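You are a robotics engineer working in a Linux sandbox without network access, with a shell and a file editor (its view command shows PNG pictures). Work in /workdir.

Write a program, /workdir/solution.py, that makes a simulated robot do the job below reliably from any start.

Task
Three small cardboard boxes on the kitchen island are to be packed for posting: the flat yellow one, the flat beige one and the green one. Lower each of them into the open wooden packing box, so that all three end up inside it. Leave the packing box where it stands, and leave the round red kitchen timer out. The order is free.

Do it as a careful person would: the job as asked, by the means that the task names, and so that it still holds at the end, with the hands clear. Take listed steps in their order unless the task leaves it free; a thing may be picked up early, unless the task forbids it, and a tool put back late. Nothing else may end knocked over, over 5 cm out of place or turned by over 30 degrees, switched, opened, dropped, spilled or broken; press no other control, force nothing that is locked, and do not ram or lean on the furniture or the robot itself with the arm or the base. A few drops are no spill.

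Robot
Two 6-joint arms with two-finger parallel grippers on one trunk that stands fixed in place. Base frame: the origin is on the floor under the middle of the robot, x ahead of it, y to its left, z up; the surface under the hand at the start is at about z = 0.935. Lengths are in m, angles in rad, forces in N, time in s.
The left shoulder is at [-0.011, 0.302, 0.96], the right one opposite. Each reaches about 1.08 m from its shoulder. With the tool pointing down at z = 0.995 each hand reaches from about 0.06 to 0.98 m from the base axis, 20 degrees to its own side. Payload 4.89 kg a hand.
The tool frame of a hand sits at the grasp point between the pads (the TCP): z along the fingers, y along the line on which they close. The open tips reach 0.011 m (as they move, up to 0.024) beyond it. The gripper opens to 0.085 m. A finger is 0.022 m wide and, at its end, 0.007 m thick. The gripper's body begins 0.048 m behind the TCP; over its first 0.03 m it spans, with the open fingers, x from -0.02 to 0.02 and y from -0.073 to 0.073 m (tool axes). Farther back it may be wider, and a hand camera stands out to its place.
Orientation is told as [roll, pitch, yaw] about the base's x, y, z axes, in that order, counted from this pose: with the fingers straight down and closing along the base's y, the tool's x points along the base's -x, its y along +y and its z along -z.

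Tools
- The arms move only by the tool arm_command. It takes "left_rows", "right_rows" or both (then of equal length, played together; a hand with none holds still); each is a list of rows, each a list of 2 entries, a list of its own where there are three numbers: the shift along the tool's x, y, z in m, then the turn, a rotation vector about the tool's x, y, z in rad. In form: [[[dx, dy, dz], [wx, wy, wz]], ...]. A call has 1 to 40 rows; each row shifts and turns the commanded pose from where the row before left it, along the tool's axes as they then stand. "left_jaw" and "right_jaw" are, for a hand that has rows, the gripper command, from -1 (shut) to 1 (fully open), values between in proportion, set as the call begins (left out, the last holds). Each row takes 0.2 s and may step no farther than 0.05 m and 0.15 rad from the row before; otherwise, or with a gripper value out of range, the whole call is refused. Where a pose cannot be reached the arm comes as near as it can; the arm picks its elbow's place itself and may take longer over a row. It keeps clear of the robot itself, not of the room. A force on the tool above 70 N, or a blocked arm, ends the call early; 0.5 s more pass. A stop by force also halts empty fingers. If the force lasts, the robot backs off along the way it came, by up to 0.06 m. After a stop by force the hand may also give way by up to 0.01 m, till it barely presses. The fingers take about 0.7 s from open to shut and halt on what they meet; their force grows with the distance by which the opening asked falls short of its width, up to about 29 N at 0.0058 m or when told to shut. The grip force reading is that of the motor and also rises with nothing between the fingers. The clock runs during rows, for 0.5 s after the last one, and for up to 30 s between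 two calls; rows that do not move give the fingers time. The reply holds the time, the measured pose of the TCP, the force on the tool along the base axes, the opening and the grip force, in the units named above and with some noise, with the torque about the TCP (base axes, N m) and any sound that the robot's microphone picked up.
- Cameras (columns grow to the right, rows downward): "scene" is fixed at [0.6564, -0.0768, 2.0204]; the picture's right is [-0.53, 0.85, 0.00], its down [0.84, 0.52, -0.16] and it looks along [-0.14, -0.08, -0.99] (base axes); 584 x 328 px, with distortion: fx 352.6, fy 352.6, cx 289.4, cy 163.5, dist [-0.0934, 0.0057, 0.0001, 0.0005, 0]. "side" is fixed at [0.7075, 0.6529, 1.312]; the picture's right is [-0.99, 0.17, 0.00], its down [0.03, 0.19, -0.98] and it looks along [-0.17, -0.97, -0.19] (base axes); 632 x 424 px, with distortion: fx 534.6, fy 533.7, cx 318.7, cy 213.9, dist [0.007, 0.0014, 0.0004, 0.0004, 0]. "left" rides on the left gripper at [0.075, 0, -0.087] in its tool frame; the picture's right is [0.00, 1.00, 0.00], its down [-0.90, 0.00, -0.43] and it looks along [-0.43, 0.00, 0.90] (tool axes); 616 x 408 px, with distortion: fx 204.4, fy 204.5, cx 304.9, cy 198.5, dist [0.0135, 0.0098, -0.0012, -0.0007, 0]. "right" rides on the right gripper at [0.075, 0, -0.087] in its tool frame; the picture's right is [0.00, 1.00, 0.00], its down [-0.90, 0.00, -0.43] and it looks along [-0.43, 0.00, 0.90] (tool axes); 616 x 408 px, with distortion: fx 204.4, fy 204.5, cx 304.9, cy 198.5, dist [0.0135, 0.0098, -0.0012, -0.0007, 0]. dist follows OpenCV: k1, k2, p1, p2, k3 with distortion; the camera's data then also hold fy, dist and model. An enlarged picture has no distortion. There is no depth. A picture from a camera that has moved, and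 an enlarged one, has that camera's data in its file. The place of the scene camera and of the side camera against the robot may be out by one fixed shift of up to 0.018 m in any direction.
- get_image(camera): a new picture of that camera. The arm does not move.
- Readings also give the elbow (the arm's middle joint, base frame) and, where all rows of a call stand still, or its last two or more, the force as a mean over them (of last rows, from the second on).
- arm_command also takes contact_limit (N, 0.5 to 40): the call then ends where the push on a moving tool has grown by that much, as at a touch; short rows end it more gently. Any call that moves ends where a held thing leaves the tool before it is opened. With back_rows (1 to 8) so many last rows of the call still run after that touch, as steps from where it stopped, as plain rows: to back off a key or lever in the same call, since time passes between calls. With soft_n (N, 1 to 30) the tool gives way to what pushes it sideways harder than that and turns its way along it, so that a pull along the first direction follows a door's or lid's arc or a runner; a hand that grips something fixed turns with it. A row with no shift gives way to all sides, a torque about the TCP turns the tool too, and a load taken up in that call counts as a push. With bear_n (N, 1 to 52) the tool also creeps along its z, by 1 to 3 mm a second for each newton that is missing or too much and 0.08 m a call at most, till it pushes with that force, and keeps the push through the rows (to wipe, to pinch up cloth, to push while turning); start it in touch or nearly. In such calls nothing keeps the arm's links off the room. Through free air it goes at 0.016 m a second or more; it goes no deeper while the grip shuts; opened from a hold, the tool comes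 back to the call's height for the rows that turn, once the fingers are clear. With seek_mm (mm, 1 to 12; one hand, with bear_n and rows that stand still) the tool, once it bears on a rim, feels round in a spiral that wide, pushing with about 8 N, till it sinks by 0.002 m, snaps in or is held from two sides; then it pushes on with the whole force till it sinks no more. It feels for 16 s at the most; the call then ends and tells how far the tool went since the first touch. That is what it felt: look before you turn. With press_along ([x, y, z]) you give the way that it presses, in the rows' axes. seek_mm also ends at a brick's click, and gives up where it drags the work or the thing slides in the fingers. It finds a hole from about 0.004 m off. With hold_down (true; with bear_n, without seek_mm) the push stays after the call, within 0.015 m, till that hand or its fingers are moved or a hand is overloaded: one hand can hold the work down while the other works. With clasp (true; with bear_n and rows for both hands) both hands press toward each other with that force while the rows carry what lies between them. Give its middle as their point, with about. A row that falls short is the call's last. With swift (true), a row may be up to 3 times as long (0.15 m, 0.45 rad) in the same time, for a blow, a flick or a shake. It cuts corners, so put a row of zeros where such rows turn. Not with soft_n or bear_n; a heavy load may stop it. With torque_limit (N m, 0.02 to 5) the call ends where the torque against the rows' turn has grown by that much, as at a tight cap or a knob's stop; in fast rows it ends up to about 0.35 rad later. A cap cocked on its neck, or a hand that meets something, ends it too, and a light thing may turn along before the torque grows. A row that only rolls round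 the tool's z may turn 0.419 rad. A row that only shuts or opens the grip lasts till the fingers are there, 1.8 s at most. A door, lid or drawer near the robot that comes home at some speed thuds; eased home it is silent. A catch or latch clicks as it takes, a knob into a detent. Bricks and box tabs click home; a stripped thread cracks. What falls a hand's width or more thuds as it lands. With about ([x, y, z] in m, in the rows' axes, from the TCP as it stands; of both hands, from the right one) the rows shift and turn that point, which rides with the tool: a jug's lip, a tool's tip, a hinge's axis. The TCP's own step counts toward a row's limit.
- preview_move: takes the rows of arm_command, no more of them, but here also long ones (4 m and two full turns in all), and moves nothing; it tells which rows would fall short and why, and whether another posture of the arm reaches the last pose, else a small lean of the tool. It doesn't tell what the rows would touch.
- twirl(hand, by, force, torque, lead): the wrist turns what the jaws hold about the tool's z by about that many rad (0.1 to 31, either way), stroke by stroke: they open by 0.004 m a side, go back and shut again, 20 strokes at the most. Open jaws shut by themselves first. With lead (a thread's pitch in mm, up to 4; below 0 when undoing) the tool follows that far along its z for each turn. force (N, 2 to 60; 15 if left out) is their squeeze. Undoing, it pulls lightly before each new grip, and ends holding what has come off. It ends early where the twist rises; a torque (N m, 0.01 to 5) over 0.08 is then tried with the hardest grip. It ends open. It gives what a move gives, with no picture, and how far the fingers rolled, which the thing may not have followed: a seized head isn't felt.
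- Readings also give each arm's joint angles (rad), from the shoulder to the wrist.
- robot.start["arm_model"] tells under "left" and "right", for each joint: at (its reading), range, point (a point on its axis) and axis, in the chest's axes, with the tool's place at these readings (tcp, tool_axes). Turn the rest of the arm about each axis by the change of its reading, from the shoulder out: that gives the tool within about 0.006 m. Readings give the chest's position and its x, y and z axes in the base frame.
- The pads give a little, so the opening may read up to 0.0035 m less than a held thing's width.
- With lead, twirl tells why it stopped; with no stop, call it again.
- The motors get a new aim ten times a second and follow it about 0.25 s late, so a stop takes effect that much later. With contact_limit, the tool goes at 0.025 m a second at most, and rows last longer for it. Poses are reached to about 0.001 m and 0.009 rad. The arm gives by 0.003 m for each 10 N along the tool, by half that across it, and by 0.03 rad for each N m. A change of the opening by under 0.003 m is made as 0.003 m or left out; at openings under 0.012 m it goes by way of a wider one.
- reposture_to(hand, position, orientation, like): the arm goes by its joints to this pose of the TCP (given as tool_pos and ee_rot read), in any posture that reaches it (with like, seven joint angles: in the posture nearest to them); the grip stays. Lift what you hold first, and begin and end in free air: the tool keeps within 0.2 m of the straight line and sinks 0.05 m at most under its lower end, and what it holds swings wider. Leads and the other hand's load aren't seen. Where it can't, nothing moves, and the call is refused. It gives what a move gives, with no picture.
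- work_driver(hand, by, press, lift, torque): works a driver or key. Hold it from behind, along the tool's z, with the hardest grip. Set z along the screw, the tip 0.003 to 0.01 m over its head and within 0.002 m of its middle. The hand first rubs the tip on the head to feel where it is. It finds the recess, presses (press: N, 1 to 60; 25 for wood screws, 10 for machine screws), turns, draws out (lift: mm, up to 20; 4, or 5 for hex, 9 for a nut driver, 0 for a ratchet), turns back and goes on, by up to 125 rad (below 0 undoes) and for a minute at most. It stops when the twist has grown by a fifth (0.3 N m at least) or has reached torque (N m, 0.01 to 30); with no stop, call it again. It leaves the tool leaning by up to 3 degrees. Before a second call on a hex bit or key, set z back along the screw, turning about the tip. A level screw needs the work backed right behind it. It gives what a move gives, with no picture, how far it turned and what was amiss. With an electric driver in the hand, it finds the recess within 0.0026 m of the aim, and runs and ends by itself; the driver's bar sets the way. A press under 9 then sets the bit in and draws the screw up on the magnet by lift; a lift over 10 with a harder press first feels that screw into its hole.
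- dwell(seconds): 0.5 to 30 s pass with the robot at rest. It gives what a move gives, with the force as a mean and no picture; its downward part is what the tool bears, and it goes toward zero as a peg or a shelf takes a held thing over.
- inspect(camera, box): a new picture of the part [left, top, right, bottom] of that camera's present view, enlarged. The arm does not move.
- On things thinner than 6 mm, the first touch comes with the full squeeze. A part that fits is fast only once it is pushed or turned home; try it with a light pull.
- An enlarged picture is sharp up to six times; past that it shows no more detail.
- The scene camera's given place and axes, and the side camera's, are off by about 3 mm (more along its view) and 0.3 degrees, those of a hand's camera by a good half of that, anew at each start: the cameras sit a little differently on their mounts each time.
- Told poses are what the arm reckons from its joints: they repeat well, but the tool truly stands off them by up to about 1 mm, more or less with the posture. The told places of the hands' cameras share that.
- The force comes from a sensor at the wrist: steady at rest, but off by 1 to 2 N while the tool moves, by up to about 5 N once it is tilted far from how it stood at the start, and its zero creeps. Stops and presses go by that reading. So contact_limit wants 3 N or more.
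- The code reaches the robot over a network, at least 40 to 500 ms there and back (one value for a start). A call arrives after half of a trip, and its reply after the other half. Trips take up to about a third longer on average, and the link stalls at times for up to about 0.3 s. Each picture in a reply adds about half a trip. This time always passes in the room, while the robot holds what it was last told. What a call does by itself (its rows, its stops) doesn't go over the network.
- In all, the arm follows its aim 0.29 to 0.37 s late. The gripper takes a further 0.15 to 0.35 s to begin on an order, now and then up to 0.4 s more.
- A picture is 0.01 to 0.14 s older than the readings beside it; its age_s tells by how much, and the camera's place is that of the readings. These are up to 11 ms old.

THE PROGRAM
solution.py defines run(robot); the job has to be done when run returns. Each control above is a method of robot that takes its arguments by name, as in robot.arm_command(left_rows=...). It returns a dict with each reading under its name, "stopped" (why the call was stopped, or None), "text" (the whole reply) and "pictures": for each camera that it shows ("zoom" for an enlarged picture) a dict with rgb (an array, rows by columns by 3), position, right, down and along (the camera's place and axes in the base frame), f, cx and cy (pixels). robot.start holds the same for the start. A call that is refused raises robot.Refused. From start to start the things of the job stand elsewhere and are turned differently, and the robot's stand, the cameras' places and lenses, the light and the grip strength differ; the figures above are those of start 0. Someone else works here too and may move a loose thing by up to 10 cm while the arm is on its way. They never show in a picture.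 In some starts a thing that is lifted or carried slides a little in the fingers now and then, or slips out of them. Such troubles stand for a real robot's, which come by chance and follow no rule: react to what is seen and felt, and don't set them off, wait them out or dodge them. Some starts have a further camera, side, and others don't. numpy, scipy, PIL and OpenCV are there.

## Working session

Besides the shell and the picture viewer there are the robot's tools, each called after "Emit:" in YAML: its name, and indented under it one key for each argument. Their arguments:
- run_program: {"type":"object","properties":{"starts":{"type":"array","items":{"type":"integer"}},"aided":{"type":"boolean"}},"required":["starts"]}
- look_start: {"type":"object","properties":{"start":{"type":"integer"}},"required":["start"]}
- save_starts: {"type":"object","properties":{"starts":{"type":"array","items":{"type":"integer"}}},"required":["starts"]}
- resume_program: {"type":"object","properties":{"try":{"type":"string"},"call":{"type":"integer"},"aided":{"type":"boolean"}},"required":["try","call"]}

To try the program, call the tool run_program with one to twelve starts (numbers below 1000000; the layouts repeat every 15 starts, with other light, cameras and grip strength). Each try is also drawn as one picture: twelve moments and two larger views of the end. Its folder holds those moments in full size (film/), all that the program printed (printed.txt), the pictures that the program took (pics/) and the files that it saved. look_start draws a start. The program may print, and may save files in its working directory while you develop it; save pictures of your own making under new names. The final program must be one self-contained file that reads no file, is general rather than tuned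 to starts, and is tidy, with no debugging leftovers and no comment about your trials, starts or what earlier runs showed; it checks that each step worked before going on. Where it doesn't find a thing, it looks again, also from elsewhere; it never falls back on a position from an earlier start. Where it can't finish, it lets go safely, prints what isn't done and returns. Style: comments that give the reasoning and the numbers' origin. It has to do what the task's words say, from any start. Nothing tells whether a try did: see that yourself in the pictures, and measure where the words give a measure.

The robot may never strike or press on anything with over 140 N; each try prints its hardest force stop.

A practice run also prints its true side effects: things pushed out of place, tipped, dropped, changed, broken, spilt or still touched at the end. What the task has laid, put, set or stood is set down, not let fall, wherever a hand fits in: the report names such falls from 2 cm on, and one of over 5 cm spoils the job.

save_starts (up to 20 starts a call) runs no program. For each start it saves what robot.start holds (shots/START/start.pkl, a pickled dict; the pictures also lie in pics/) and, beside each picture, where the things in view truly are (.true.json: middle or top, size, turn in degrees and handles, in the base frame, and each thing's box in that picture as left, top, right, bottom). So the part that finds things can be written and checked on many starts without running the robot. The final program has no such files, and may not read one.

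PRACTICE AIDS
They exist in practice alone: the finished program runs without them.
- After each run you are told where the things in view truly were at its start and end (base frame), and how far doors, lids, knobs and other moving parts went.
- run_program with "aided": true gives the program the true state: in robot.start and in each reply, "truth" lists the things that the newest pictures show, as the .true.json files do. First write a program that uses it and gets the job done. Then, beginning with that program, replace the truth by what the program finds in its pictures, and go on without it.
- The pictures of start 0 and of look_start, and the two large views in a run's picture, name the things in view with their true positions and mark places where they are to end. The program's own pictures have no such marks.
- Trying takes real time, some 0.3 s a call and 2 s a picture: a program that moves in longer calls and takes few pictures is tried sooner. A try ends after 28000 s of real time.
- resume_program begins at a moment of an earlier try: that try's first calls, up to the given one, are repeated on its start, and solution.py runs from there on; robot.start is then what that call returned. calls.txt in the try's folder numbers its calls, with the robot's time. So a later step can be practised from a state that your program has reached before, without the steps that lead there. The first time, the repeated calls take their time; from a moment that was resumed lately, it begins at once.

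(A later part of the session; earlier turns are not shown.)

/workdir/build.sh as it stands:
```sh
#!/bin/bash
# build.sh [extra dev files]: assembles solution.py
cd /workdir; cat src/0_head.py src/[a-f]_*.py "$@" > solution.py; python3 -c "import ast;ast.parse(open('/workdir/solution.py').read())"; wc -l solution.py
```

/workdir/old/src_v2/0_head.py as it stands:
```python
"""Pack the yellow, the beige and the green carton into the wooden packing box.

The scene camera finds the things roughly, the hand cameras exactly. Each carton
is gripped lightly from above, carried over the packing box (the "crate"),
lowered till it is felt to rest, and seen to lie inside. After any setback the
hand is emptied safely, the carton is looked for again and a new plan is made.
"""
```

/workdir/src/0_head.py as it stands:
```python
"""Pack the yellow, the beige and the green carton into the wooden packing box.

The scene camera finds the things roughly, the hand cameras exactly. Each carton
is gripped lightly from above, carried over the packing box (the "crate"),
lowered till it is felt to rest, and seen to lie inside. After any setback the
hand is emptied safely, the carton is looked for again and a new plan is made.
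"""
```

```bash
cd /workdir && cat src/c_plan.py
```

```text
# ---------------------------------------------------------------------------
# Planning: how to take a carton and where to set it down.
# ---------------------------------------------------------------------------
TIP_GAP = 0.004         # tips above the surface: four times the arm's error
GRIP_DEPTH = 0.018      # of the pads over a carton's side: a flat carton's height less
#                         that gap. It also keeps the knuckles 5 mm over the rim when
#                         an upright carton is set down.
OPEN_ROOM = 0.018       # extra opening on the way to a carton
LET_GO_ROOM = 0.008     # extra opening that frees it
MIN_GAP = 0.003         # least planned gap: hand camera (2 mm) plus arm (1 mm)
GOOD_GAP = 0.008        # more than this earns a plan nothing
APPROACH = (0.10, 0.07, 0.035, 0.015, 0)    # heights of a way down to a carton; at the
#                         third the tips are still clear of its top
OVER = 0.020            # a carried carton passes this far over the rim
LAST_RESORT = 3.0       # a cost above that of any ordinary plan


@dataclass
class Grasp:
    name: str
    hand: str
    width: float        # of the carton between the pads
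    opening: float      # of the jaws on the way down
    way: np.ndarray     # tool poses from above the carton down to the grip
    held: np.ndarray    # pose of the carton in the tool frame, once gripped
    cost: float
    square: bool        # the pads lie parallel to the carton's faces
    spot: tuple = None          # (yaw, xy) of a set-down on the island, if one is needed
    pull: np.ndarray = None     # for a drag with shut fingers in place of a grip: its shift


@dataclass
class Placing:
    rest: np.ndarray    # pose of the carton once it is set down
    way: np.ndarray     # tool poses from above the spot down to it
    cost: float


def tightness(gap):
    """Cost of a narrow gap, in the planner's unit: one radian of lean."""
    return 150 * np.maximum(GOOD_GAP - gap, 0)


def detour(a, b):
    """Cost of getting from one tool pose to over another. It rises steeply at first,
    so that a millimetre's change in a picture does not make the hand swing round."""
    apart = (np.linalg.norm((a - b)[..., :3, :3], axis=(-2, -1))
             + 10 * np.linalg.norm((a - b)[..., :2, 3], axis=-1))
    return 0.3 * np.minimum(apart / 2, 1) + 0.02 * apart


def is_over_crate(things, T):
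    return "crate" in things and covers("crate", things["crate"], T[:3, 3])


def is_packed(things, name):
    """Wholly within the walls and under the rim, give or take the 4 mm to which
    a carton's corners are known (8 mm in height, along the line of sight)."""
    if name not in things or "crate" not in things:
        return False
    local = apply(np.linalg.inv(things["crate"]), corners(name, things[name]))
    return bool((np.abs(local) <= SIZE["crate"] / 2 - (WALL, WALL, 0) + (0.004, 0.004, 0.008)).all())


def lies_flat(name, T):
    return SIZE[name][up_axis(T)[0]] < 0.03


def squared(held):
    """An in-hand pose as the pads force it: centred, and parallel to them."""
    k = int(np.argmax(np.abs(held[1, :3])))
    axis = held[:3, k] * np.sign(held[1, k])
    held = turned(held, unit(np.cross(axis, EY)) * np.arccos(min(axis[1], 1.0)), held[:3, 3])
    return shifted(held, -held[1, 3] * EY)


def resting(name, held, yaw, xy, floor):
    """Pose of a held carton set level on a floor, the pads closing along yaw."""
    k = int(np.argmax(np.abs(held[2, :3])))
    own_y, own_up = held[1, :3].round(), -np.sign(held[2, k]) * np.eye(3)[k]
    y = np.array([np.cos(yaw), np.sin(yaw), 0])
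    axes = np.stack([np.cross(y, EZ), y, EZ], 1) @ np.stack([np.cross(own_y, own_up), own_y, own_up])
    return pose(axes, (*xy, floor + SIZE[name][k] / 2))


def grips(name, T):
    """All grips from above, as arrays of cost, tool pose, width and squareness.
    Pitching about the closing line keeps the pads flat on the carton and is
    cheap; rolling makes the carton tip as the jaws shut, so it is dear."""
    size, (k, up) = SIZE[name], up_axis(T)
    sign, pitch, roll, slide = grid((1, -1), np.radians(np.arange(-40, 41, 8)),
                                    np.radians((0, 5, -5, 10, -10)), (0, 0.15, -0.15, 0.3, -0.3))
    out = []
    for g in range(3):
        if g == k or size[g] > FULL_OPEN - 0.010:
            continue
        y = np.outer(sign, T[:3, g])
        x = np.cross(up, y)
        axes = turn(x * roll[:, None]) @ turn(y * pitch[:, None]) @ np.stack([x, y, 0 * x - up], -1)
        # The lowest corner of the two tips goes to the grip's depth.
        sag = 0.011 * np.abs(np.sin(pitch)) + (size[g] / 2 + 0.007) * np.abs(np.sin(roll))
        along = slide * size[3 - k - g] + 0.006 * (axes[..., 2] * x).sum(1)
        tips = T[:3, 3] + np.outer(size[k] / 2 - GRIP_DEPTH + sag, up) + x * along[:, None]
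        out.append((np.abs(pitch) + 6 * np.abs(roll) + 1.5 * np.abs(slide) + 2 * size[g],
                    pose(axes, tips - axes[..., 2] * tip_reach(size[g])), np.full(len(x), size[g]), roll == 0))
    return [np.concatenate(column) for column in zip(*out)]


def presses(name, T):
    """All ways to set the shut fingertips on a carton's upper faces, as arrays of
    cost and tool pose. Off the face's middle the carton turns as it is drawn."""
    halves = T[:3, :3] * np.where(T[2, :3] < 0, -1, 1) * SIZE[name] / 2
    shares = np.concatenate([np.roll(grid((1,), (0, -0.5, 0.5), (0, -0.5, 0.5)), k, 0)
                             for k in range(3) if abs(T[2, k]) > 0.4], 1)
    spot, yaw, bearing, lean = grid(range(shares.shape[1]), np.radians(np.arange(0, 360, 20)),
                                    np.radians(np.arange(0, 360, 45)), (0, 0.25, 0.5, 0.75))
    once = (lean > 0) | (bearing == 0)
    shares, yaw, bearing, lean = shares[:, spot[once].astype(int)], yaw[once], bearing[once], lean[once]
    axes = turn(np.c_[np.cos(bearing), np.sin(bearing), 0 * bearing] * lean[:, None]) @ turn(np.outer(yaw, EZ)) @ DOWN
    sag = np.abs(axes[:, 2, :2]) @ (0.011, 0.007)       # of the tips' lowest corner
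    tips = T[:3, 3] + (halves @ shares).T + np.outer(sag, EZ)
    return lean + 0.5 * (np.abs(shares) == 0.5).sum(0), pose(axes, tips - axes[..., 2] * tip_reach(0))


class Planner:
    def __init__(self, hands, things):
        self.hands, self.arms, self.things = hands, hands.arms, things

    def obstacles(self, but=None, above=0.0):
        """All things but one, and but those that lie under a floor at this height."""
        return joined(*[solids_of(n, T) for n, T in self.things.items()
                        if n != but and top(n, T) > above + 0.003])

    def gaps(self, hand, tools, widths, obstacles):
        """For each tool pose, the least gap of arm and hand to the obstacles."""
        parts = placed(tools, joined(*[gripper(w) for w in widths]))
        gap = np.where(undersides(parts) < TABLE + TIP_GAP / 2, -1, gaps(parts, obstacles, GOOD_GAP))
        # The links' boxes are rough, and no sensor feels them: 0.01 m more.
        links = gaps(self.arms[hand].links(tools), obstacles, GOOD_GAP + 0.01) - 0.01
        return np.minimum(gap.reshape(len(tools), -1).min(1), links.reshape(-1, len(tools)).min(0))

    def rise(self, hand, tool, about, heights=APPROACH, along=EZ):
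        """Tool poses at these heights over a pose, each leaned into reach."""
        way = [self.arms[hand].leaning(shifted(tool, along * h), about + along * h) for h in heights]
        return None if any(T is None for T in way) else np.array(way)

    def grasps(self, name, hand, T=None, most=12):
        """The best few grips that this hand can get to."""
        T = self.things[name] if T is None else T
        arm, obstacles = self.arms[hand], self.obstacles(but=name)
        costs, tools, widths, square = grips(name, T)
        costs += 0.3 * arm.stretch(tools) + detour(self.hands.tool(hand), tools)
        free = arm.reaches(tools)
        for width in np.unique(widths[free]):
            these = free & (widths == width)
            free[these] = self.gaps(hand, tools[these], (width,), obstacles) >= MIN_GAP
        found = []
        for k in sorted(np.nonzero(free)[0], key=lambda k: costs[k]):
            if len(found) >= most and costs[k] > found[most - 1].cost:
                break
            tool, opening = tools[k], min(widths[k] + OPEN_ROOM, FULL_OPEN)
            for along in (EZ, tool[:3, 2] / tool[2, 2]):
                way = self.rise(hand, tool, tool[:3, 3], along=along)
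                gap = -1 if way is None else self.gaps(hand, way, (widths[k], opening), obstacles).min()
                if gap >= MIN_GAP:
                    found.append(Grasp(name, hand, widths[k], opening, way, squared(np.linalg.inv(tool) @ T),
                                       costs[k] + tightness(gap), square[k]))
                    found.sort(key=lambda grasp: grasp.cost)
                    break
        return found[:most]

    def corrected(self, grasp, planned_for):
        """The grasp moved along with the newest measure of the carton; or None if
        that is more than a correction, or leaves no room."""
        T = self.things[grasp.name]
        way = motion(planned_for, T) @ grasp.way
        gap = self.gaps(grasp.hand, way[2:], (grasp.width, grasp.opening), self.obstacles(but=grasp.name)).min()
        return replace(grasp, way=way) if distance(grasp.name, planned_for, T) < 0.012 and gap > 0 else None

    def placing(self, grasp, held, rest, start, pitch=0.0, least=MIN_GAP):
        """The way down to a resting pose, from where the carton's foot is at the
        height start. The carton may come down pitched, and leans where the reach
        asks for it; at the end by no more than lets it settle on the same face."""
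        name, hand = grasp.name, grasp.hand
        level, floor = rest @ np.linalg.inv(held), foot(name, rest)
        heights = np.linspace(start, floor, 8)
        way = self.rise(hand, turned(level, pitch * level[:3, 1], rest[:3, 3]), rest[:3, 3], heights - floor)
        if way is None:
            return None
        leans = Rotation.from_matrix(way[:, :3, :3] @ level[:3, :3].T).magnitude()
        loads = solids_of(name, way @ held)
        way[:, 2, 3] += heights - undersides(loads)
        beside = self.obstacles(name, floor)
        gap = min(self.gaps(hand, way, (grasp.width, grasp.width + LET_GO_ROOM), beside).min(),
                  gaps(solids_of(name, way @ held), beside).min())
        if gap < least or leans[-1] > 0.17:
            return None
        return Placing(rest, way, tightness(gap) + 3 * leans[-1] + leans[0])

    def spots(self, name, held):
        """Resting poses in the crate with their costs, one batch for each thing that
        the carton may rest on and each way round.

        The hand is 0.14 m wide, so it only gets deep into the crate lengthwise
        and near the middle. Flat cartons are therefore stacked in the middle,
        and upright ones, held above the rim, go beside the stack."""
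        crate = self.things["crate"]
        x, y = grid(np.arange(-0.06, 0.0601, 0.003), (0, -0.004, 0.004, -0.016, 0.016))
        for base in [None] + [n for n in CARTONS if n != name and is_packed(self.things, n)]:
            floor = top(base, self.things[base]) if base else TABLE + WALL
            for yaw in np.arctan2(crate[1, 0], crate[0, 0]) + np.arange(4) * np.pi / 2:
                middle = resting(name, held, yaw, crate[:2, 3], floor)
                rests = shifted(middle, np.outer(x, crate[:3, 0]) + np.outer(y, crate[:3, 1]))
                costs = 10 * np.abs(x) if lies_flat(name, middle) else 5 * np.abs(np.abs(x) - 0.05)
                if base:
                    # Beyond 0.018 m off its base's middle a carton may tip over the
                    # edge and sink by the base's height: only if nothing else fits.
                    off = np.linalg.norm((rests - self.things[base])[:, :2, 3], axis=1)
                    costs = np.where(off < 0.018, 30 * off, LAST_RESORT + 100 * (floor - TABLE - WALL) + costs)
                # The green one upright on a flat one stands out by 4 mm.
                proud = top(name, middle) - RIM
                if proud < 0.005:
                    yield rests, costs + 30 * np.abs(y) + LAST_RESORT * (proud > 0), floor

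    def packing(self, grasp, held, tool, least=MIN_GAP):
        """The best way to set a held carton into the crate, coming from a tool
        pose; or None. All spots are sifted by their last pose, and the whole way
        down is worked out for the best of them."""
        name, hand, options = grasp.name, grasp.hand, []
        for rests, costs, floor in self.spots(name, held):
            beside, tools = self.obstacles(name, floor), rests @ np.linalg.inv(held)
            room = gaps(solids_of(name, rests), beside, GOOD_GAP)
            # A lean of 0.17 rad adds less than 6 % to the arm's reach.
            k = np.nonzero((room >= least) & (self.arms[hand].stretch(tools) < 1.06))[0]
            for pitch in (0, -0.08, 0.08) if len(k) else ():
                pitched = rests[k] @ np.linalg.inv(turned(held, -pitch * EY, held[:3, 3]))
                gap = np.minimum(self.gaps(hand, pitched, (grasp.width + LET_GO_ROOM,), beside), room[k])
                options += [(cost + tightness(g) + 4 * abs(pitch), cost, rest, pitch) for cost, rest, g
                            in zip(costs[k] + detour(tool, tools[k]), rests[k], gap) if g >= least]
        best = None
        for at_least, cost, rest, pitch in sorted(options, key=lambda option: option[0])[:100]:
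            if best and at_least > best.cost - 0.02:
                break
            option = self.placing(grasp, held, rest, RIM + OVER, pitch, least)
            if option and (best is None or cost + option.cost < best.cost):
                best = Placing(rest, option.way, cost + option.cost)
        return best

    def carriage(self, grasp, held, goal):
        """The way from where the hand is to a tool pose: straight up, then across
        with the carton's foot kept over the rim however the hand turns."""
        arm, here = self.arms[grasp.hand], self.hands.tool(grasp.hand)

        def raised(T):
            for _ in range(2):      # the lean for reach dips a corner again
                lack = RIM + OVER - foot(grasp.name, T @ held)
                T = self.hands.above(grasp.hand, T, T[2, 3] + lack)
            return T

        return [raised(T) for T in (here, *arm.between(raised(here), raised(goal), 0.029))] + [goal]

    def direct(self, name, T=None, hands=HANDS, most=12):
        """The best grasp from which the carton can go straight into the crate."""
        best, least = None, np.inf
        grasps = [grasp for hand in hands for grasp in self.grasps(name, hand, T, most) if grasp.square]
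        for grasp in sorted(grasps, key=lambda grasp: grasp.cost):
            if grasp.cost > least:
                break
            placing = self.packing(grasp, grasp.held, grasp.way[0])
            if placing and grasp.cost + placing.cost < least:
                best, least = grasp, grasp.cost + placing.cost
        return best

    def free_spots(self, name, bare):
        """Those of the bare spots that have 0.1 m of room round them, which is enough
        for the hand at any yaw; the least way round to the crate first."""
        poles = spans(*[(x, x, y, y, TABLE, RIM) for x, y in bare])
        spots = bare[gaps(poles, self.obstacles(but=name), 0.2) > 0.10]
        apart = [np.linalg.norm(spots - self.things[n][:2, 3], axis=1) for n in (name, "crate")]
        return spots[np.argsort(apart[0] + 0.5 * apart[1])]

    def toward(self, name, xy):
        """A level shift of a carton toward a place, of a carton's width at most."""
        way = np.r_[xy - self.things[name][:2, 3], 0]
        return unit(way) * min(np.linalg.norm(way), 0.06)

    def lift(self, grasp, bare):
        """The way up from a grip. Where there is room it slants toward the open
        island, so that no carton is held high over the island's edge."""
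        way, obstacles = grasp.way[-2::-1], self.obstacles(but=grasp.name)
        for xy in self.free_spots(grasp.name, bare)[:5]:
            slanted = shifted(way, np.outer((0.3, 0.7, 1, 1), self.toward(grasp.name, xy)))
            if (self.gaps(grasp.hand, slanted, (grasp.width,), obstacles).min() > MIN_GAP
                    and gaps(solids_of(grasp.name, slanted @ grasp.held), obstacles).min() > GOOD_GAP
                    and self.arms[grasp.hand].stretch(slanted).max() < 1.004):
                return slanted
        return way

    def staging(self, name, bare):
        """A grasp with a free spot on the island from which a second, upright
        grasp can pack the carton: for one that lies too far out or too near the
        crate for a good grip, or that only the wrong hand reaches."""
        T = levelled(self.things[name])
        costs, tools, widths, _ = grips(name, T)
        tool, width = tools[np.argmin(costs)], widths[np.argmin(costs)]
        plain = squared(np.linalg.inv(tool) @ T)
        packers = [hand for hand in HANDS
                   if self.packing(Grasp(name, hand, width, width, None, plain, 0, True), plain, tool)]
        spots = self.free_spots(name, bare)
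        handy = {hand: self.arms[hand].stretch(pose(DOWN, np.c_[spots, [TABLE + 0.06] * len(spots)])) < 0.97
                 for hand in HANDS}
        grasps = sorted((g for hand in HANDS for g in self.grasps(name, hand, most=2)), key=lambda g: g.cost)
        for grasp, packer in itertools.product(grasps, packers):
            yaw = np.arctan2(grasp.way[-1][1, 1], grasp.way[-1][0, 1])
            for xy, by in itertools.product(spots[handy[grasp.hand] & handy[packer]][:10],
                                            np.radians((0, 30, -30, 60, -60, 90, -90))):
                placing = self.setting_down(grasp, grasp.held, (yaw + by, xy))
                if placing and placing.cost < 0.3 and self.direct(name, placing.rest, [packer], most=1):
                    return replace(grasp, spot=(yaw + by, xy))
        return None

    def setting_down(self, grasp, held, spot, least=MIN_GAP):
        """The way to set a held carton on the island, at a spot (yaw, xy); or None."""
        return self.placing(grasp, held, resting(grasp.name, held, *spot, TABLE), TABLE + 0.03, least=least)

    def drag(self, name, bare):
        """For a carton with no room for a finger beside it, or beyond the reach of
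        a grip: a way to set the shut fingertips on it and draw it into the open,
        or, within the crate, to the middle."""
        T, obstacles = self.things[name], self.obstacles(but=name)
        costs, tools = presses(name, T)
        goals = [self.things["crate"][:2, 3]] if is_packed(self.things, name) else self.free_spots(name, bare)[:12]
        for xy, hand in itertools.product(goals, sorted(HANDS, key=lambda h: self.arms[h].stretch(pose(DOWN, T[:3, 3])))):
            arm, pull = self.arms[hand], self.toward(name, xy)
            slide = np.outer((1 / 3, 2 / 3, 1), pull)
            if np.linalg.norm(pull) < 0.015 or gaps(solids_of(name, shifted(T, slide)), obstacles).min() < -0.005:
                continue
            free = np.nonzero(arm.reaches(tools) & arm.reaches(shifted(tools, pull)))[0]
            if len(free):
                gap = self.gaps(hand, tools[free], (0,), obstacles)
                free = free[np.argsort(costs[free] + tightness(gap) + 99 * (gap < MIN_GAP))][:(gap >= MIN_GAP).sum()]
            for tool, along in ((tool, along) for tool in tools[free[:40]] for along in (EZ, tool[:3, 2] / tool[2, 2])):
                way = self.rise(hand, tool, tool[:3, 3], along=along)
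                if way is not None and self.gaps(hand, np.r_[way, shifted(tool, slide)], (0,), obstacles).min() >= MIN_GAP:
                    return Grasp(name, hand, 0, 0, way, None, 0, False, pull=pull)
        return None
```

```bash
cd /workdir && cat src/d_hands.py src/e_eyes.py
```

```text
# ---------------------------------------------------------------------------
# Moving the robot.
# ---------------------------------------------------------------------------
CRUISE = RIM + 0.075    # TCP height at which a leaning, empty hand clears the rim
HIGH = RIM + 0.14       # the same over a carton that may stand on the rim
PARK = {"left": (0.33, 0.62, 1.25), "right": (0.33, -0.62, 1.25)}   # beside the island's work area
TOUCH = 5.0             # N; well above the force sensor's 1 to 2 N of error in motion
BUMP = 8.0              # N; the same for longer moves, in which a changing lean adds to that


class Hands:
    def __init__(self, robot):
        self.robot, self.now = robot, robot.start
        self.arms = {hand: Arm(robot.start, hand) for hand in HANDS}

    def tool(self, hand):
        axes = Rotation.from_euler("xyz", self.now[hand + "_ee_rot"]).as_matrix()
        return pose(axes @ DOWN, self.now[hand + "_tool_pos"])

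    def width(self, hand):
        return self.now[hand + "_width"]

    def squeeze(self, hand):
        return self.now[hand + "_finger_force"]

    def is_holding(self, hand):
        return self.squeeze(hand) > 1.5     # N; empty jaws read 0.2 at most

    def is_at(self, hand, T, within):
        """Whether a hand-sized box round the TCP lies this close to its place in T."""
        return np.linalg.norm(apply(self.tool(hand) - T, 0.06 * CORNERS), axis=-1).max() < within

    def is_parked(self, hand):
        return np.linalg.norm(self.tool(hand)[:3, 3] - PARK[hand]) < 0.02

    def route(self, hand, way, step=0.04, swing=0.13):
        """Closely spaced poses from the present one through the given ones."""
        arm, poses = self.arms[hand], [self.tool(hand)]
        for goal in way:
            for T in arm.between(poses[-1], goal, step, swing):
                leaned = T if arm.stretch(T) <= 1.004 else arm.leaning(T, T[:3, 3])
                poses.append(T if leaned is None else leaned)
        return poses

    def follow(self, hand, way, step=0.04, swing=0.13, **options):
        """Move through the poses. Returns why the robot stopped short, or None."""
        poses, rows = self.route(hand, way, step, swing), []
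        for a, b in zip(poses, poses[1:]):
            change = np.linalg.inv(a) @ b
            shift, spin = change[:3, 3], Rotation.from_matrix(change[:3, :3]).as_rotvec()
            # A lean added for reach can take a row past its 0.05 m or 0.15 rad.
            n = int(max(np.linalg.norm(shift) / 0.049, np.linalg.norm(spin) / 0.149)) + 1
            rows += [[(turn(-spin * i / n) @ shift / n).tolist(), (spin / n).tolist()] for i in range(n)]
        for first in range(0, len(rows), 40):
            self.now = self.robot.arm_command(**{hand + "_rows": rows[first:first + 40]}, **options)
            if self.now["stopped"]:
                return self.now["stopped"]
        return None

    def move(self, hand, way, **options):
        """Like follow, for a move that must get to its end."""
        stopped = self.follow(hand, way, **options)
        if stopped:
            raise Setback(stopped)
        if np.linalg.norm(self.tool(hand)[:3, 3] - way[-1][:3, 3]) > 0.01:
            raise Setback(f"the {hand} hand fell short of its goal")

    def jaws(self, hand, width):
        """Drive the jaws to an opening, and wait till they are there."""
        self.now = self.robot.arm_command(**{hand + "_rows": [[[0, 0, 0], [0, 0, 0]]] * 3,
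                                             hand + "_jaw": self.jaw_value(width)})

    @staticmethod
    def jaw_value(width):
        return float(np.clip(2 * width / FULL_OPEN - 1, -1, 1))

    def above(self, hand, T, height=CRUISE):
        """The pose raised to at least this height, and leaned into reach."""
        T = shifted(T, EZ * max(height - T[2, 3], 0))
        leaned = self.arms[hand].leaning(T, T[:3, 3])
        return T if leaned is None else leaned

    def rise(self, hand, height=CRUISE):
        here = self.tool(hand)
        if here[2, 3] < height - 0.005:
            self.move(hand, [self.above(hand, here, height)])

    def travel(self, hand, goal, opening=FULL_OPEN):
        """Take an empty hand up, and over everything, to a pose at cruising height."""
        self.rise(hand)
        self.move(hand, [goal], **{hand + "_jaw": self.jaw_value(opening)})

    def park(self, but=None):
        for hand in HANDS:
            if hand != but and not self.is_parked(hand):
                self.travel(hand, pose(DOWN, PARK[hand]))


# ---------------------------------------------------------------------------
# Keeping track of the things.
# ---------------------------------------------------------------------------
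# Least colour ratings: to confirm a thing where it was, and to believe it
# elsewhere. Beige and the crate have look-alikes that rate up to 0.7.
CONFIRM = {"crate": 0.70, "yellow": 0.45, "beige": 0.40, "green": 0.45}
BELIEVE = {"crate": 0.85, "yellow": 0.55, "beige": 0.75, "green": 0.50}
THINGS = ("crate", "timer", *CARTONS)       # what may hide or bear another comes first
SCENE_ERROR = 0.03      # the scene camera's 0.018 m shift plus its mounting error


class Eyes:
    def __init__(self, robot, hands, things):
        self.robot, self.hands, self.things = robot, hands, things
        self.overview = None        # the newest scene view
        self.scene_shift = None     # the scene camera's error, once a hand has measured it

    def view(self, hand):
        picture = self.robot.get_image(camera=hand)["pictures"][hand]
        return View(picture, self.hands.tool(hand), self.hands.width(hand))

    def others(self, *names):
        return joined(*[solids_of(n, T) for n, T in self.things.items() if n not in names])

    def floors(self, view, name, point):
        """Heights of what a carton seen along this line of sight may rest on."""
        levels = [(n, top(n, T)) for n, T in self.things.items() if n != name] + [("crate", TABLE + WALL)]
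        return [TABLE] + [level for n, level in levels
                          if n in self.things and covers(n, self.things[n], view.slide(point, level + 0.02))]

    def find(self, view, name, in_sight=0.45):
        """The pose of a thing in this view, be it where it was or not; or None."""
        if name == "timer":
            # Only its red top, 0.055 m over the island, shows; as it is not
            # handled, its middle to within 0.01 m will do.
            spots = patches(view, name, TABLE + 0.055, count=1, floor=0.3)
            return pose(place=(*spots[0][:2], TABLE + SIZE[name][2] / 2)) if spots else None
        if name == "crate":
            guesses = crate_guesses(view)
        else:
            guesses = [resting_guesses(view, name, point, floor) for point in patches(view, name, TABLE + 0.025)
                       for floor in self.floors(view, name, point)]
        known, others = self.things.get(name), self.others(name)
        if known is not None:
            guesses.append(nudged(name, known, ON_A_LEVEL, np.linspace(-0.01, 0.01, 5)))
        fits = [fit([view], name, guess, ON_A_LEVEL, others) for guess in guesses]
        if known is not None:
            fits[-1].score += 0.08      # more than a look-alike pose gains
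        for found in sorted(fits, key=lambda found: -found.score):
            stayed = known is not None and distance(name, known, found.pose) < SCENE_ERROR
            if (found.colours > (CONFIRM if stayed else BELIEVE)[name]
                    and found.edges > (0.3 if name == "crate" else 0.4) and self.is_possible(name, found.pose)):
                # One corner of a box fits it either way round, so it takes most
                # of a thing in sight to believe that it has moved.
                gone = known is not None and not stayed
                return found.pose if found.in_sight > max(in_sight, 0.75 * gone) else None
        return None

    def find_fallen(self, views, name, point):
        """Put a carton on record that lies near a point, in whatever way."""
        others = self.others(name)
        found = fit_tumbled(views, name, point, others)
        # Most lie level, and then the fit is closer for knowing it.
        flat = levelled(found.pose)
        level = min((TABLE, TABLE + WALL, *[top(n, T) for n, T in self.things.items() if covers(n, T, flat[:3, 3])]),
                    key=lambda z: abs(z - foot(name, flat)) + (z < TABLE + 2 * WALL and
                                                               (z > TABLE) != is_over_crate(self.things, flat)))
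        flat = fit(views, name, shifted(flat, EZ * (level - foot(name, flat)))[None], ON_A_LEVEL, others)
        if flat.score > found.score - 0.06 and self.is_possible(name, flat.pose):
            found = flat
        # Cartons rate above 0.5 on both counts, look-alikes on one at most.
        if min(found.edges, found.colours) > 0.48:
            self.note(name, found.pose)

    def is_possible(self, name, T):
        """A carton neither sticks in another thing nor lies under the crate's floor."""
        return name == "crate" or (gaps(solids_of(name, T), self.others(name, "timer")).min() > -0.008
                                   and not (is_over_crate(self.things, T) and foot(name, T) < TABLE + WALL / 2))

    def note(self, name, T):
        """Take a thing's new pose on record. What is in the crate goes with it."""
        if name == "crate" and name in self.things:
            for n in CARTONS:
                if is_packed(self.things, n):
                    self.things[n] = motion(self.things[name], T) @ self.things[n]
        self.things[name] = T

    def survey(self, but=None):
        """Look over the island with the scene camera; the hands must be parked."""
        self.overview = View(self.robot.get_image(camera="scene")["pictures"]["scene"])
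        if self.scene_shift is not None:
            self.overview.place += self.scene_shift
        for name in THINGS:
            T = None if name == but else self.find(self.overview, name)
            # The hand cameras see better into the crate, and their measure of a
            # thing that has stayed is the better one.
            if T is None or name in CARTONS and is_over_crate(self.things, T):
                continue
            if name not in self.things or np.linalg.norm((T - self.things[name])[:3, 3]) > SCENE_ERROR:
                self.note(name, T)

    def look(self, view, target, but=None):
        """Update the target, the crate, and whatever may be in the hand's way, from
        a hand camera's view. Returns whether the target is seen."""
        before, seen = dict(self.things), []
        for name in sorted(THINGS, key=lambda n: (n != "crate", n != target)):
            if name in (target, "crate"):
                T = self.find(view, name)
            elif name == but or is_packed(self.things, name):
                continue
            else:
                # Far off or half hidden, a bystander is measured badly and matters little.
                T = self.find(view, name, in_sight=0.85)
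                if T is not None and name in before and np.linalg.norm((T[:3, 3] - view.place)[:2]) > 0.2:
                    continue
            if T is not None:
                self.note(name, T)
                seen.append(name)
        shifts = [(self.things[n] - before[n])[:3, 3] * (1, 1, 0) for n in seen if n in before and n != "timer"]
        shifts = [shift for shift in shifts if np.linalg.norm(shift) < SCENE_ERROR]
        if self.scene_shift is None and shifts:
            self.scene_shift = np.median(shifts, 0)
            self.overview.place += self.scene_shift
            self.things.update({n: shifted(T, self.scene_shift) for n, T in before.items() if n not in seen})
        return target in seen

    def in_hand(self, view, hand, name, held):
        """The pose of a held carton in the tool frame, given what it last was.
        Between flat pads it can only slide along them and pitch."""
        tool, (x, y, z), still = self.hands.tool(hand), self.hands.tool(hand)[:3, :3].T, np.zeros(3)
        freedoms = np.array([np.r_[x, still], np.r_[z, still], np.r_[still, y], np.r_[y, still]])
        guesses = nudged(name, tool @ held, freedoms[:3], np.linspace(-0.01, 0.01, 5))
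        found = fit([view], name, guesses, freedoms, self.others(name), anchor=tool @ held)
        if found.edges > 0.4 and found.colours > CONFIRM[name]:
            held = squared(np.linalg.inv(tool) @ found.pose)
        self.things[name] = tool @ held
        return held

    def bare_spots(self):
        """Places (x, y), 0.024 m apart and easy to reach, with wood for 0.07 m round
        them: a carton's half diagonal (0.052 m) and a margin to the island's edge.
        Holes of a carton's size are closed; the planner knows what lies there."""
        wood = closed(self.overview.plan_view(self.overview.colour["wood"], TABLE), 0.10 / CELL) > 0.5
        cells = np.argwhere(ndimage.distance_transform_edt(wood)[::6, ::6] * CELL > 0.07)
        spots = np.array(AREA)[:, 0] + 6 * CELL * cells
        return spots[(spots[:, 0] < 0.90) & (np.abs(spots[:, 1]) < 0.38)]
```

```bash
cd /workdir && cat src/f_job.py dev/logger.py dev/faults.py dev/few.py
```

```text
# ---------------------------------------------------------------------------
# The job.
# ---------------------------------------------------------------------------
TRIES = 16              # per carton; a slip, a set-down on the way and a drag take one each
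SQUEEZE = 0.004         # jaws set this far under a carton's width hold it with 5 to 17 N;
#                         shut fully they press with 29 N, which crushes the flat ones
EARLY = 0.018           # a touch this high over the floor is not the floor
LOOKOUTS = grid((0.52, 0.86), (0.0, -0.34, 0.34)).T     # 0.2 m round these is all within reach


class Job:
    def __init__(self, robot):
        self.robot, self.hands, self.things = robot, Hands(robot), {}
        self.eyes = Eyes(robot, self.hands, self.things)
        self.planner = Planner(self.hands, self.things)
        self.tries = dict.fromkeys(CARTONS, 0)
        self.grasp = None           # the grasp in force while a carton is in the hand
        self.fallen = set()         # cartons that have slipped and not been set down since

    # Looking ---------------------------------------------------------------
    def look(self, hand, name):
        if not self.eyes.look(self.eyes.view(hand), name):
            raise Setback("it does not show where it should be")

    def survey(self, but=None):
        self.hands.park()
        self.eyes.survey(but)

    def examine(self, name, point):
        """Look for a thing round a point. The hand turns about the vertical through
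        the point, which shows it to the camera from three sides."""
        self.things.pop(name, None)
        middle = np.r_[point[:2], TABLE + 0.04]
        hand = min(HANDS, key=lambda h: self.hands.arms[h].stretch(pose(DOWN, middle)) + 0.2 * self.hands.is_parked(h))
        arm, views = self.hands.arms[hand], []
        for each in HANDS:
            self.hands.rise(each, HIGH)
        self.hands.park(but=hand)
        for yaw in arm.pan(pose(DOWN, middle)) + np.array((-1.9, 0, 1.9)):
            axes = turn(yaw * EZ) @ DOWN
            goal = arm.leaning(pose(axes, np.r_[middle[:2], HIGH] + 0.03 * axes[:, 0]), middle)
            if goal is not None:
                self.hands.travel(hand, goal)
                views.append(self.eyes.view(hand))
                self.eyes.look(views[-1], "crate", but=name)
        if name in CARTONS and views:
            self.eyes.find_fallen(views, name, point)

    def search(self, name):
        """Look all over for a thing that the scene camera does not show."""
        crate = [self.things["crate"][:2, 3]] if "crate" in self.things else []
        for point in (*crate, *LOOKOUTS):
            self.examine(name, point)
            if name in self.things:
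                return
        raise Impasse(f"the {name} box is nowhere to be seen")

    # Taking ----------------------------------------------------------------
    def plan(self, name):
        """The simplest way to get a carton nearer to its place."""
        bare = self.eyes.bare_spots()
        # One that stands in the crate would bar the hand from its floor.
        in_turn = lies_flat(name, self.things[name]) or not any(self.lies_flat(n) for n in self.unpacked())
        grasp = (in_turn and self.planner.direct(name) or self.planner.staging(name, bare)
                 or self.planner.drag(name, bare))
        if not grasp:
            raise Impasse("there is no way to get hold of it")
        return grasp

    def go_over(self, grasp):
        high = self.hands.above(grasp.hand, grasp.way[0])
        if not self.hands.is_at(grasp.hand, high, 0.04) or abs(self.hands.width(grasp.hand) - grasp.opening) > 0.004:
            self.hands.park(but=grasp.hand)
            self.hands.travel(grasp.hand, high, grasp.opening)
        return high

    def approach(self, name):
        """Bring a hand to just over a grasp. It looks from cruising height, plans
        anew, and looks again from close by, so it follows a moved carton."""
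        grasp = self.plan(name)
        self.go_over(grasp)
        self.look(grasp.hand, name)
        for _ in range(3):
            grasp, planned_for = self.plan(name), self.things[name]
            self.hands.move(grasp.hand, [self.go_over(grasp), *grasp.way[:3]], contact_limit=BUMP)
            self.look(grasp.hand, name)
            corrected = self.planner.corrected(grasp, planned_for)
            if corrected:
                return corrected
        raise Setback("its place keeps changing")

    def draw(self, grasp):
        """Press the shut fingertips on a carton and slide it; the pads hold better
        on it than it does on the wood."""
        hand, end = grasp.hand, self.things[grasp.name][:3, 3] + grasp.pull
        if not self.hands.follow(hand, [*grasp.way[2:], shifted(grasp.way[-1], -0.012 * EZ)], contact_limit=TOUCH):
            raise Setback("the fingertips did not meet it")
        here = self.hands.tool(hand)
        self.hands.follow(hand, [shifted(here, grasp.pull)], step=0.004,
                          bear_n=TOUCH, soft_n=2 * TOUCH, press_along=(-here[2, :3]).tolist())
        self.examine(grasp.name, end)

    def pick(self, grasp):
        """Grip the carton and lift it. Returns its pose in the tool frame."""
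        hand, lift = grasp.hand, self.planner.lift(grasp, self.eyes.bare_spots())
        self.hands.move(hand, grasp.way[2:], contact_limit=TOUCH)
        self.hands.jaws(hand, grasp.width - SQUEEZE)
        if self.hands.squeeze(hand) < 3.5:
            self.hands.jaws(hand, grasp.width - SQUEEZE - 0.003)    # the jaws' least step
        if not self.hands.is_holding(hand) or abs(self.hands.width(hand) - grasp.width) > 0.006:
            self.hands.jaws(hand, grasp.opening)
            raise Setback("the jaws did not close on its sides")
        self.grasp = grasp
        self.hands.move(hand, lift, step=0.02)
        self.check_hold()
        return self.eyes.in_hand(self.eyes.view(hand), hand, grasp.name, grasp.held)

    def check_hold(self):
        if not self.hands.is_holding(self.grasp.hand):
            raise Setback("it slipped out of the fingers")

    # Setting down ----------------------------------------------------------
    def hover(self, held):
        """Carry the carton to over its place, and look at it and at the crate
        from there. Returns its in-hand pose and the way down."""
        grasp, hand = self.grasp, self.grasp.hand
        for looks in range(3):
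            # The planned gaps were the margin for what has now been measured.
            placing = (self.planner.setting_down(grasp, held, grasp.spot, least=0) if grasp.spot
                       else self.planner.packing(grasp, held, self.hands.tool(hand), least=0))
            if not placing:
                raise Setback("there is no way to set it down as it is held")
            settled = looks == 2 or looks == 1 and self.hands.is_at(hand, placing.way[0], 0.025)
            self.hands.move(hand, self.planner.carriage(grasp, held, placing.way[0]))
            self.check_hold()
            if settled:
                return held, placing
            view = self.eyes.view(hand)
            held = self.eyes.in_hand(view, hand, grasp.name, held)
            if not self.eyes.look(view, "crate", but=grasp.name) and not grasp.spot:
                raise Setback("the packing box is not where it was")

    def put(self, held):
        """Lower the carton till it is felt to rest, let go, and see where it lies."""
        grasp, hand, name = self.grasp, self.grasp.hand, self.grasp.name
        for last in (False, False, True):
            held, placing = self.hover(held)
            beyond = shifted(placing.way[-1], -0.03 * EZ)       # a carton's thickness and more
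            touched = self.hands.follow(hand, [*placing.way[1:], beyond], contact_limit=TOUCH)
            self.check_hold()
            self.things[name] = self.hands.tool(hand) @ held
            early = self.hands.tool(hand)[2, 3] - placing.way[-1][2, 3]
            if touched and (early < EARLY or last and is_packed(self.things, name)):
                break
        else:
            raise Setback("it does not come to rest where it should")
        self.hands.jaws(hand, grasp.width + LET_GO_ROOM)
        self.grasp = None
        self.fallen.discard(name)
        self.things[name] = placing.rest
        out = [T for T in placing.way[::-1] if T[2, 3] > self.hands.tool(hand)[2, 3]]
        self.hands.move(hand, [*out, self.hands.above(hand, placing.way[0])])
        self.look(hand, name)

    def let_go(self):
        """Set a carton that is still held back where it was taken from, or, if
        the way there is barred, straight down."""
        grasp, hand = self.grasp, self.grasp.hand
        if self.hands.is_holding(hand):
            barred = self.hands.follow(hand, self.planner.carriage(grasp, grasp.held, grasp.way[0]))
            way = [self.hands.tool(hand)] if barred else list(grasp.way)
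            if self.hands.is_holding(hand):
                down = shifted(way[-1], EZ * (TABLE - way[-1][2, 3]))
                self.hands.follow(hand, [*way, down], contact_limit=TOUCH)
        if not self.hands.is_holding(hand):
            self.fallen.add(grasp.name)
        self.hands.jaws(hand, grasp.width + LET_GO_ROOM)
        self.things[grasp.name] = self.hands.tool(hand) @ grasp.held
        self.grasp = None

    # The whole -------------------------------------------------------------
    def pack(self, name):
        """One step with a carton: into the crate if that can be, or else to a better place."""
        if not self.eyes.overview:
            self.survey()
        for needed in ("crate", name):
            if needed not in self.things:
                self.search(needed)
        if name in self.unpacked():
            grasp = self.approach(name)
            if grasp.pull is None:
                self.put(self.pick(grasp))
            else:
                self.draw(grasp)

    def recover(self, name):
        """After a setback: empty the hand, see how the carton lies, and look over
        the whole island, as anything may have moved."""
        if self.grasp:
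            self.let_go()
        if name in self.things:
            self.examine(name, self.things[name][:3, 3])
        self.survey(but=name if name in self.things else None)

    def lies_flat(self, name):
        return lies_flat(name, self.things[name]) if name in self.things else name != "green"

    def unpacked(self):
        """The cartons to work on. One that fell into the crate is set down anew;
        it and any on the rim are in the way and go first, then those that lie flat."""
        def order(n):
            in_the_way = n in self.things and (is_over_crate(self.things, self.things[n]) or top(n, self.things[n]) > RIM)
            return not in_the_way, not self.lies_flat(n)

        return sorted((n for n in CARTONS if self.tries[n] < TRIES
                       and (n in self.fallen or not is_packed(self.things, n))), key=order)

    def attempt(self, step, name):
        try:
            step(name)
            return True
        except (Setback, self.robot.Refused) as why:
            print(f"{name or 'packing'} box: {why}")
            if isinstance(why, Impasse):
                self.tries[name] += TRIES // 3
            return False

    def run(self):
        while True:
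            self.attempt(self.survey, None)
            if not self.unpacked():
                return
            while self.unpacked():
                name = self.unpacked()[0]
                self.tries[name] += 1
                if not self.attempt(self.pack, name) and not self.attempt(self.recover, name):
                    self.attempt(self.recover, name)


def run(robot):
    job = Job(robot)
    job.run()
    undone = [f"the {n} box is not seen inside the packing box" if not is_packed(job.things, n)
              else f"the {n} box fell into the packing box and could not be set down anew"
              for n in CARTONS if n in job.fallen or not is_packed(job.things, n)]
    print(f"Not done: {'; '.join(undone)}." if undone else "All three boxes are inside the packing box.")


# ---- development wrapper: logs pictures, prints a trace, can let a carton fall on purpose
import pickle, time
LOG=[]; JOB=[]; OLD={}; _run=run
FAULTS=globals().get('FAULTS',{})
class Spy:
    def __init__(s,r): s.r=r; s.start=r.start; s.Refused=r.Refused; s.now=r.start; s.truth=r.start.get('truth')
    def get_image(s,camera):
        rep=s.r.get_image(camera=camera); hand=camera if camera in HANDS else None
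        tool=pose(Rotation.from_euler("xyz",s.now[hand+"_ee_rot"]).as_matrix()@DOWN,s.now[hand+"_tool_pos"]) if hand else None
        LOG.append(dict(tag='',cam=camera,pic=rep['pictures'][camera],truth=rep.get('truth'),tool=tool,width=s.now[hand+'_width'] if hand else None,t=s.now['t']))
        return rep
    def arm_command(s,**kw):
        s.now=s.r.arm_command(**kw)
        if 'left the tool' in (s.now['stopped'] or ''):
            hand='left' if 'left_rows' in kw else 'right'; p=(np.linalg.inv(JOB[0].things['crate'])@np.r_[s.now[hand+'_tool_pos'],1])
            print('    SLIP t',s.now['t'],'crate frame %.3f %.3f z %.3f'%(p[0],p[1],s.now[hand+'_tool_pos'][2]))
        elif 'heard' in s.now['text']: print('   ',s.now['t'],[l for l in s.now['text'].split('\n') if 'heard' in l])
        return s.now
def brief(T): 
    k,up=up_axis(T); a=[i for i in range(3) if i!=k][0]
    return '(%.3f %.3f %.3f) yaw %.0f up %d tilt %.0f'%(*T[:3,3],np.degrees(np.arctan2(T[1,a],T[0,a])),k,np.degrees(np.arccos(min(1,up[2]))))
def spy(cls,name,after):
    f=getattr(cls,name)
    def g(self,*a,**k):
        out=f(self,*a,**k); after(self,out,*a,**k); return out
    setattr(cls,name,g)
TRUE={'crate':'comb box','green':'stock cube box','yellow':'seed box','beige':'seed box'}
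def _check(things,target):
    for n,T in things.items():
        ts=[t for t in LOG[-1]['truth'] or [] if t['name']==TRUE.get(n)]
        if not ts or n in OLD and np.allclose(OLD[n],T): continue
        t=min(ts,key=lambda t:np.linalg.norm(t['centre']-T[:3,3])); err=np.linalg.norm(t['centre']-T[:3,3])
        tilt=abs((t['tilt']+45)%90-45)
        if err>(0.025 if LOG[-1]['cam']=='scene' else 0.007 if n==target else 0.012) and (n=='crate' or not is_packed(things,n) or n==target) or n==target and abs(tilt-np.degrees(np.arccos(min(1,up_axis(T)[1][2]))))>10 and t['tilt']%90 in (0,1,89):
            print('    ERR',len(LOG)-1,LOG[-1]['tag'],n,'%.0f mm'%(err*1000),'tilt %.0f'%tilt)
    OLD.clear(); OLD.update(things)
def _looked(self,out,view,target,but=None):
    carried=but
    LOG[-1].update(tag='look '+target,belief=dict(self.things),seen=out,carried=carried)
    _check(self.things,target)
    if not out and not (target=='crate' and but) or VERBOSE: print('    look',len(LOG)-1,target,brief(self.things[target]) if out else 'NOT SEEN')
def _surveyed(self,out,but=None):
    LOG[-1].update(tag='survey',belief=dict(self.things))
    _check(self.things,None)
    if len(LOG)==1 and len(set(self.things)-{'timer'})<4: print('    survey',list(self.things))
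def _held(self,out,view,hand,name,held):
    LOG[-1].update(tag='held '+name,belief=dict(self.things))
    d=(out-held)[:3,3]; OLD.update({name:self.things[name]})
    if abs(d).max()>0.0045 or distance(name,out,held)>0.007: print('    in hand',len(LOG)-1,name,(d*1000).round(),'%.0f'%(distance(name,out,held)*1000))
def _put(self,out,held):
    print('  put',self.hands.now['t'],[n[0]+str((np.linalg.inv(self.things['crate'])@self.things[n])[:3,3].round(3)*1000) for n in CARTONS if is_packed(self.things,n)][-1:])
def _fell(self,out,views,name,point):
    for e in LOG[-len(views):]: e.update(tag='ring',lost=name,case=len(LOG),point=point,belief={n:T for n,T in self.things.items() if n!=name})
    LOG[-1].update(found=self.things.get(name))
    if name not in self.things: print('    found',len(LOG)-1,name,'NOTHING'); return
    T=self.things[name]; k,up=up_axis(T); p=(np.linalg.inv(self.things['crate'])@T)[:3,3] if 'crate' in self.things else T[:3,3]
    print('    found',len(LOG)-1,name,'(%.3f %.3f) z %.3f up %d tilt %.0f'%(p[0],p[1],T[2,3],k,np.degrees(np.arccos(min(1,up[2]))))); _check(self.things,name)
def _approached(self,out,name):
    if out.spot or out.pull is not None: print('    plan',name,'staging' if out.spot else 'drag %s'%out.pull.round(3))
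spy(Eyes,'find_fallen',_fell); spy(Job,'approach',_approached)
_print=print
def print(*a,**k):
    if not (a and 'left the tool' in str(a[0])) and not str(a[0]).endswith(': fault'): _print(*a,**k)
VERBOSE=globals().get('VERBOSE',False)
spy(Job,'__init__',lambda self,out,r: JOB.insert(0,self)); spy(Eyes,'look',_looked); spy(Eyes,'survey',_surveyed); spy(Eyes,'in_hand',_held)
if VERBOSE: spy(Job,'put',_put)
def run(robot):
    LOG.clear(); s=Spy(robot); t0=time.process_time()
    try: _run(s)
    finally:
        print('t',s.now['t'],'pics',len(LOG),'cpu %.0f'%(time.process_time()-t0)); pickle.dump(LOG,open('log.pkl','wb'))

# ---- development only: lets a carried carton fall near the crate, to practise the recovery
_RNG=[]; _WAY=[]; _DONE=[]
_carriage=Planner.carriage
def _c(self,grasp,held,goal):
    way=_carriage(self,grasp,held,goal); _WAY[:]=[way,grasp,held]; return way
Planner.carriage=_c
_move=Hands.move
def _m(self,hand,way,**o):
    if not _RNG or _RNG[0] is not self:
        rng=np.random.default_rng(int(abs(self.robot.start['pictures']['scene']['position'][0])*1e6)); _RNG[:]=[self,rng]
        _DONE[:]=[n for n in CARTONS if rng.random()>FAULT_SHARE] 
    if _WAY and way is _WAY[0] and _WAY[1].name not in _DONE and is_over_crate(JOB[0].things,way[-1]):
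        _,grasp,held=_WAY; _DONE.append(grasp.name); C=np.linalg.inv(JOB[0].things['crate']); want=_RNG[1].uniform(*FAULT_RANGE)
        poses=self.route(hand,way,0.004,0.02)
        out=[(np.abs((C@T@held)[:2,3])-SIZE['crate'][:2]/2).max() for T in poses]
        k=next((i for i,d in enumerate(out) if d<want and foot(grasp.name,poses[i]@held)>RIM+0.015),len(poses)-1)
        near=min(range(len(way)),key=lambda i:np.linalg.norm(way[i][:3,3]-poses[k][:3,3]))
        _move(self,hand,list(way[:max(near-1,1)])+[poses[k]])
        if not QUIET: print('    FAULT',grasp.name,'outside wall by %.3f'%out[k],'pic',len(LOG))
        self.jaws(hand,grasp.width+0.012); self.jaws(hand,grasp.width-SQUEEZE)
        raise Setback('fault')
    return _move(self,hand,way,**o)
Hands.move=_m
FAULT_RANGE=(-0.05,0.04); FAULT_SHARE=0.5
QUIET=False
TRIES=4
```

```bash
cd /workdir && cp -r src old/src_v3 && ./build.sh dev/logger.py
```

```text
1548 solution.py
```

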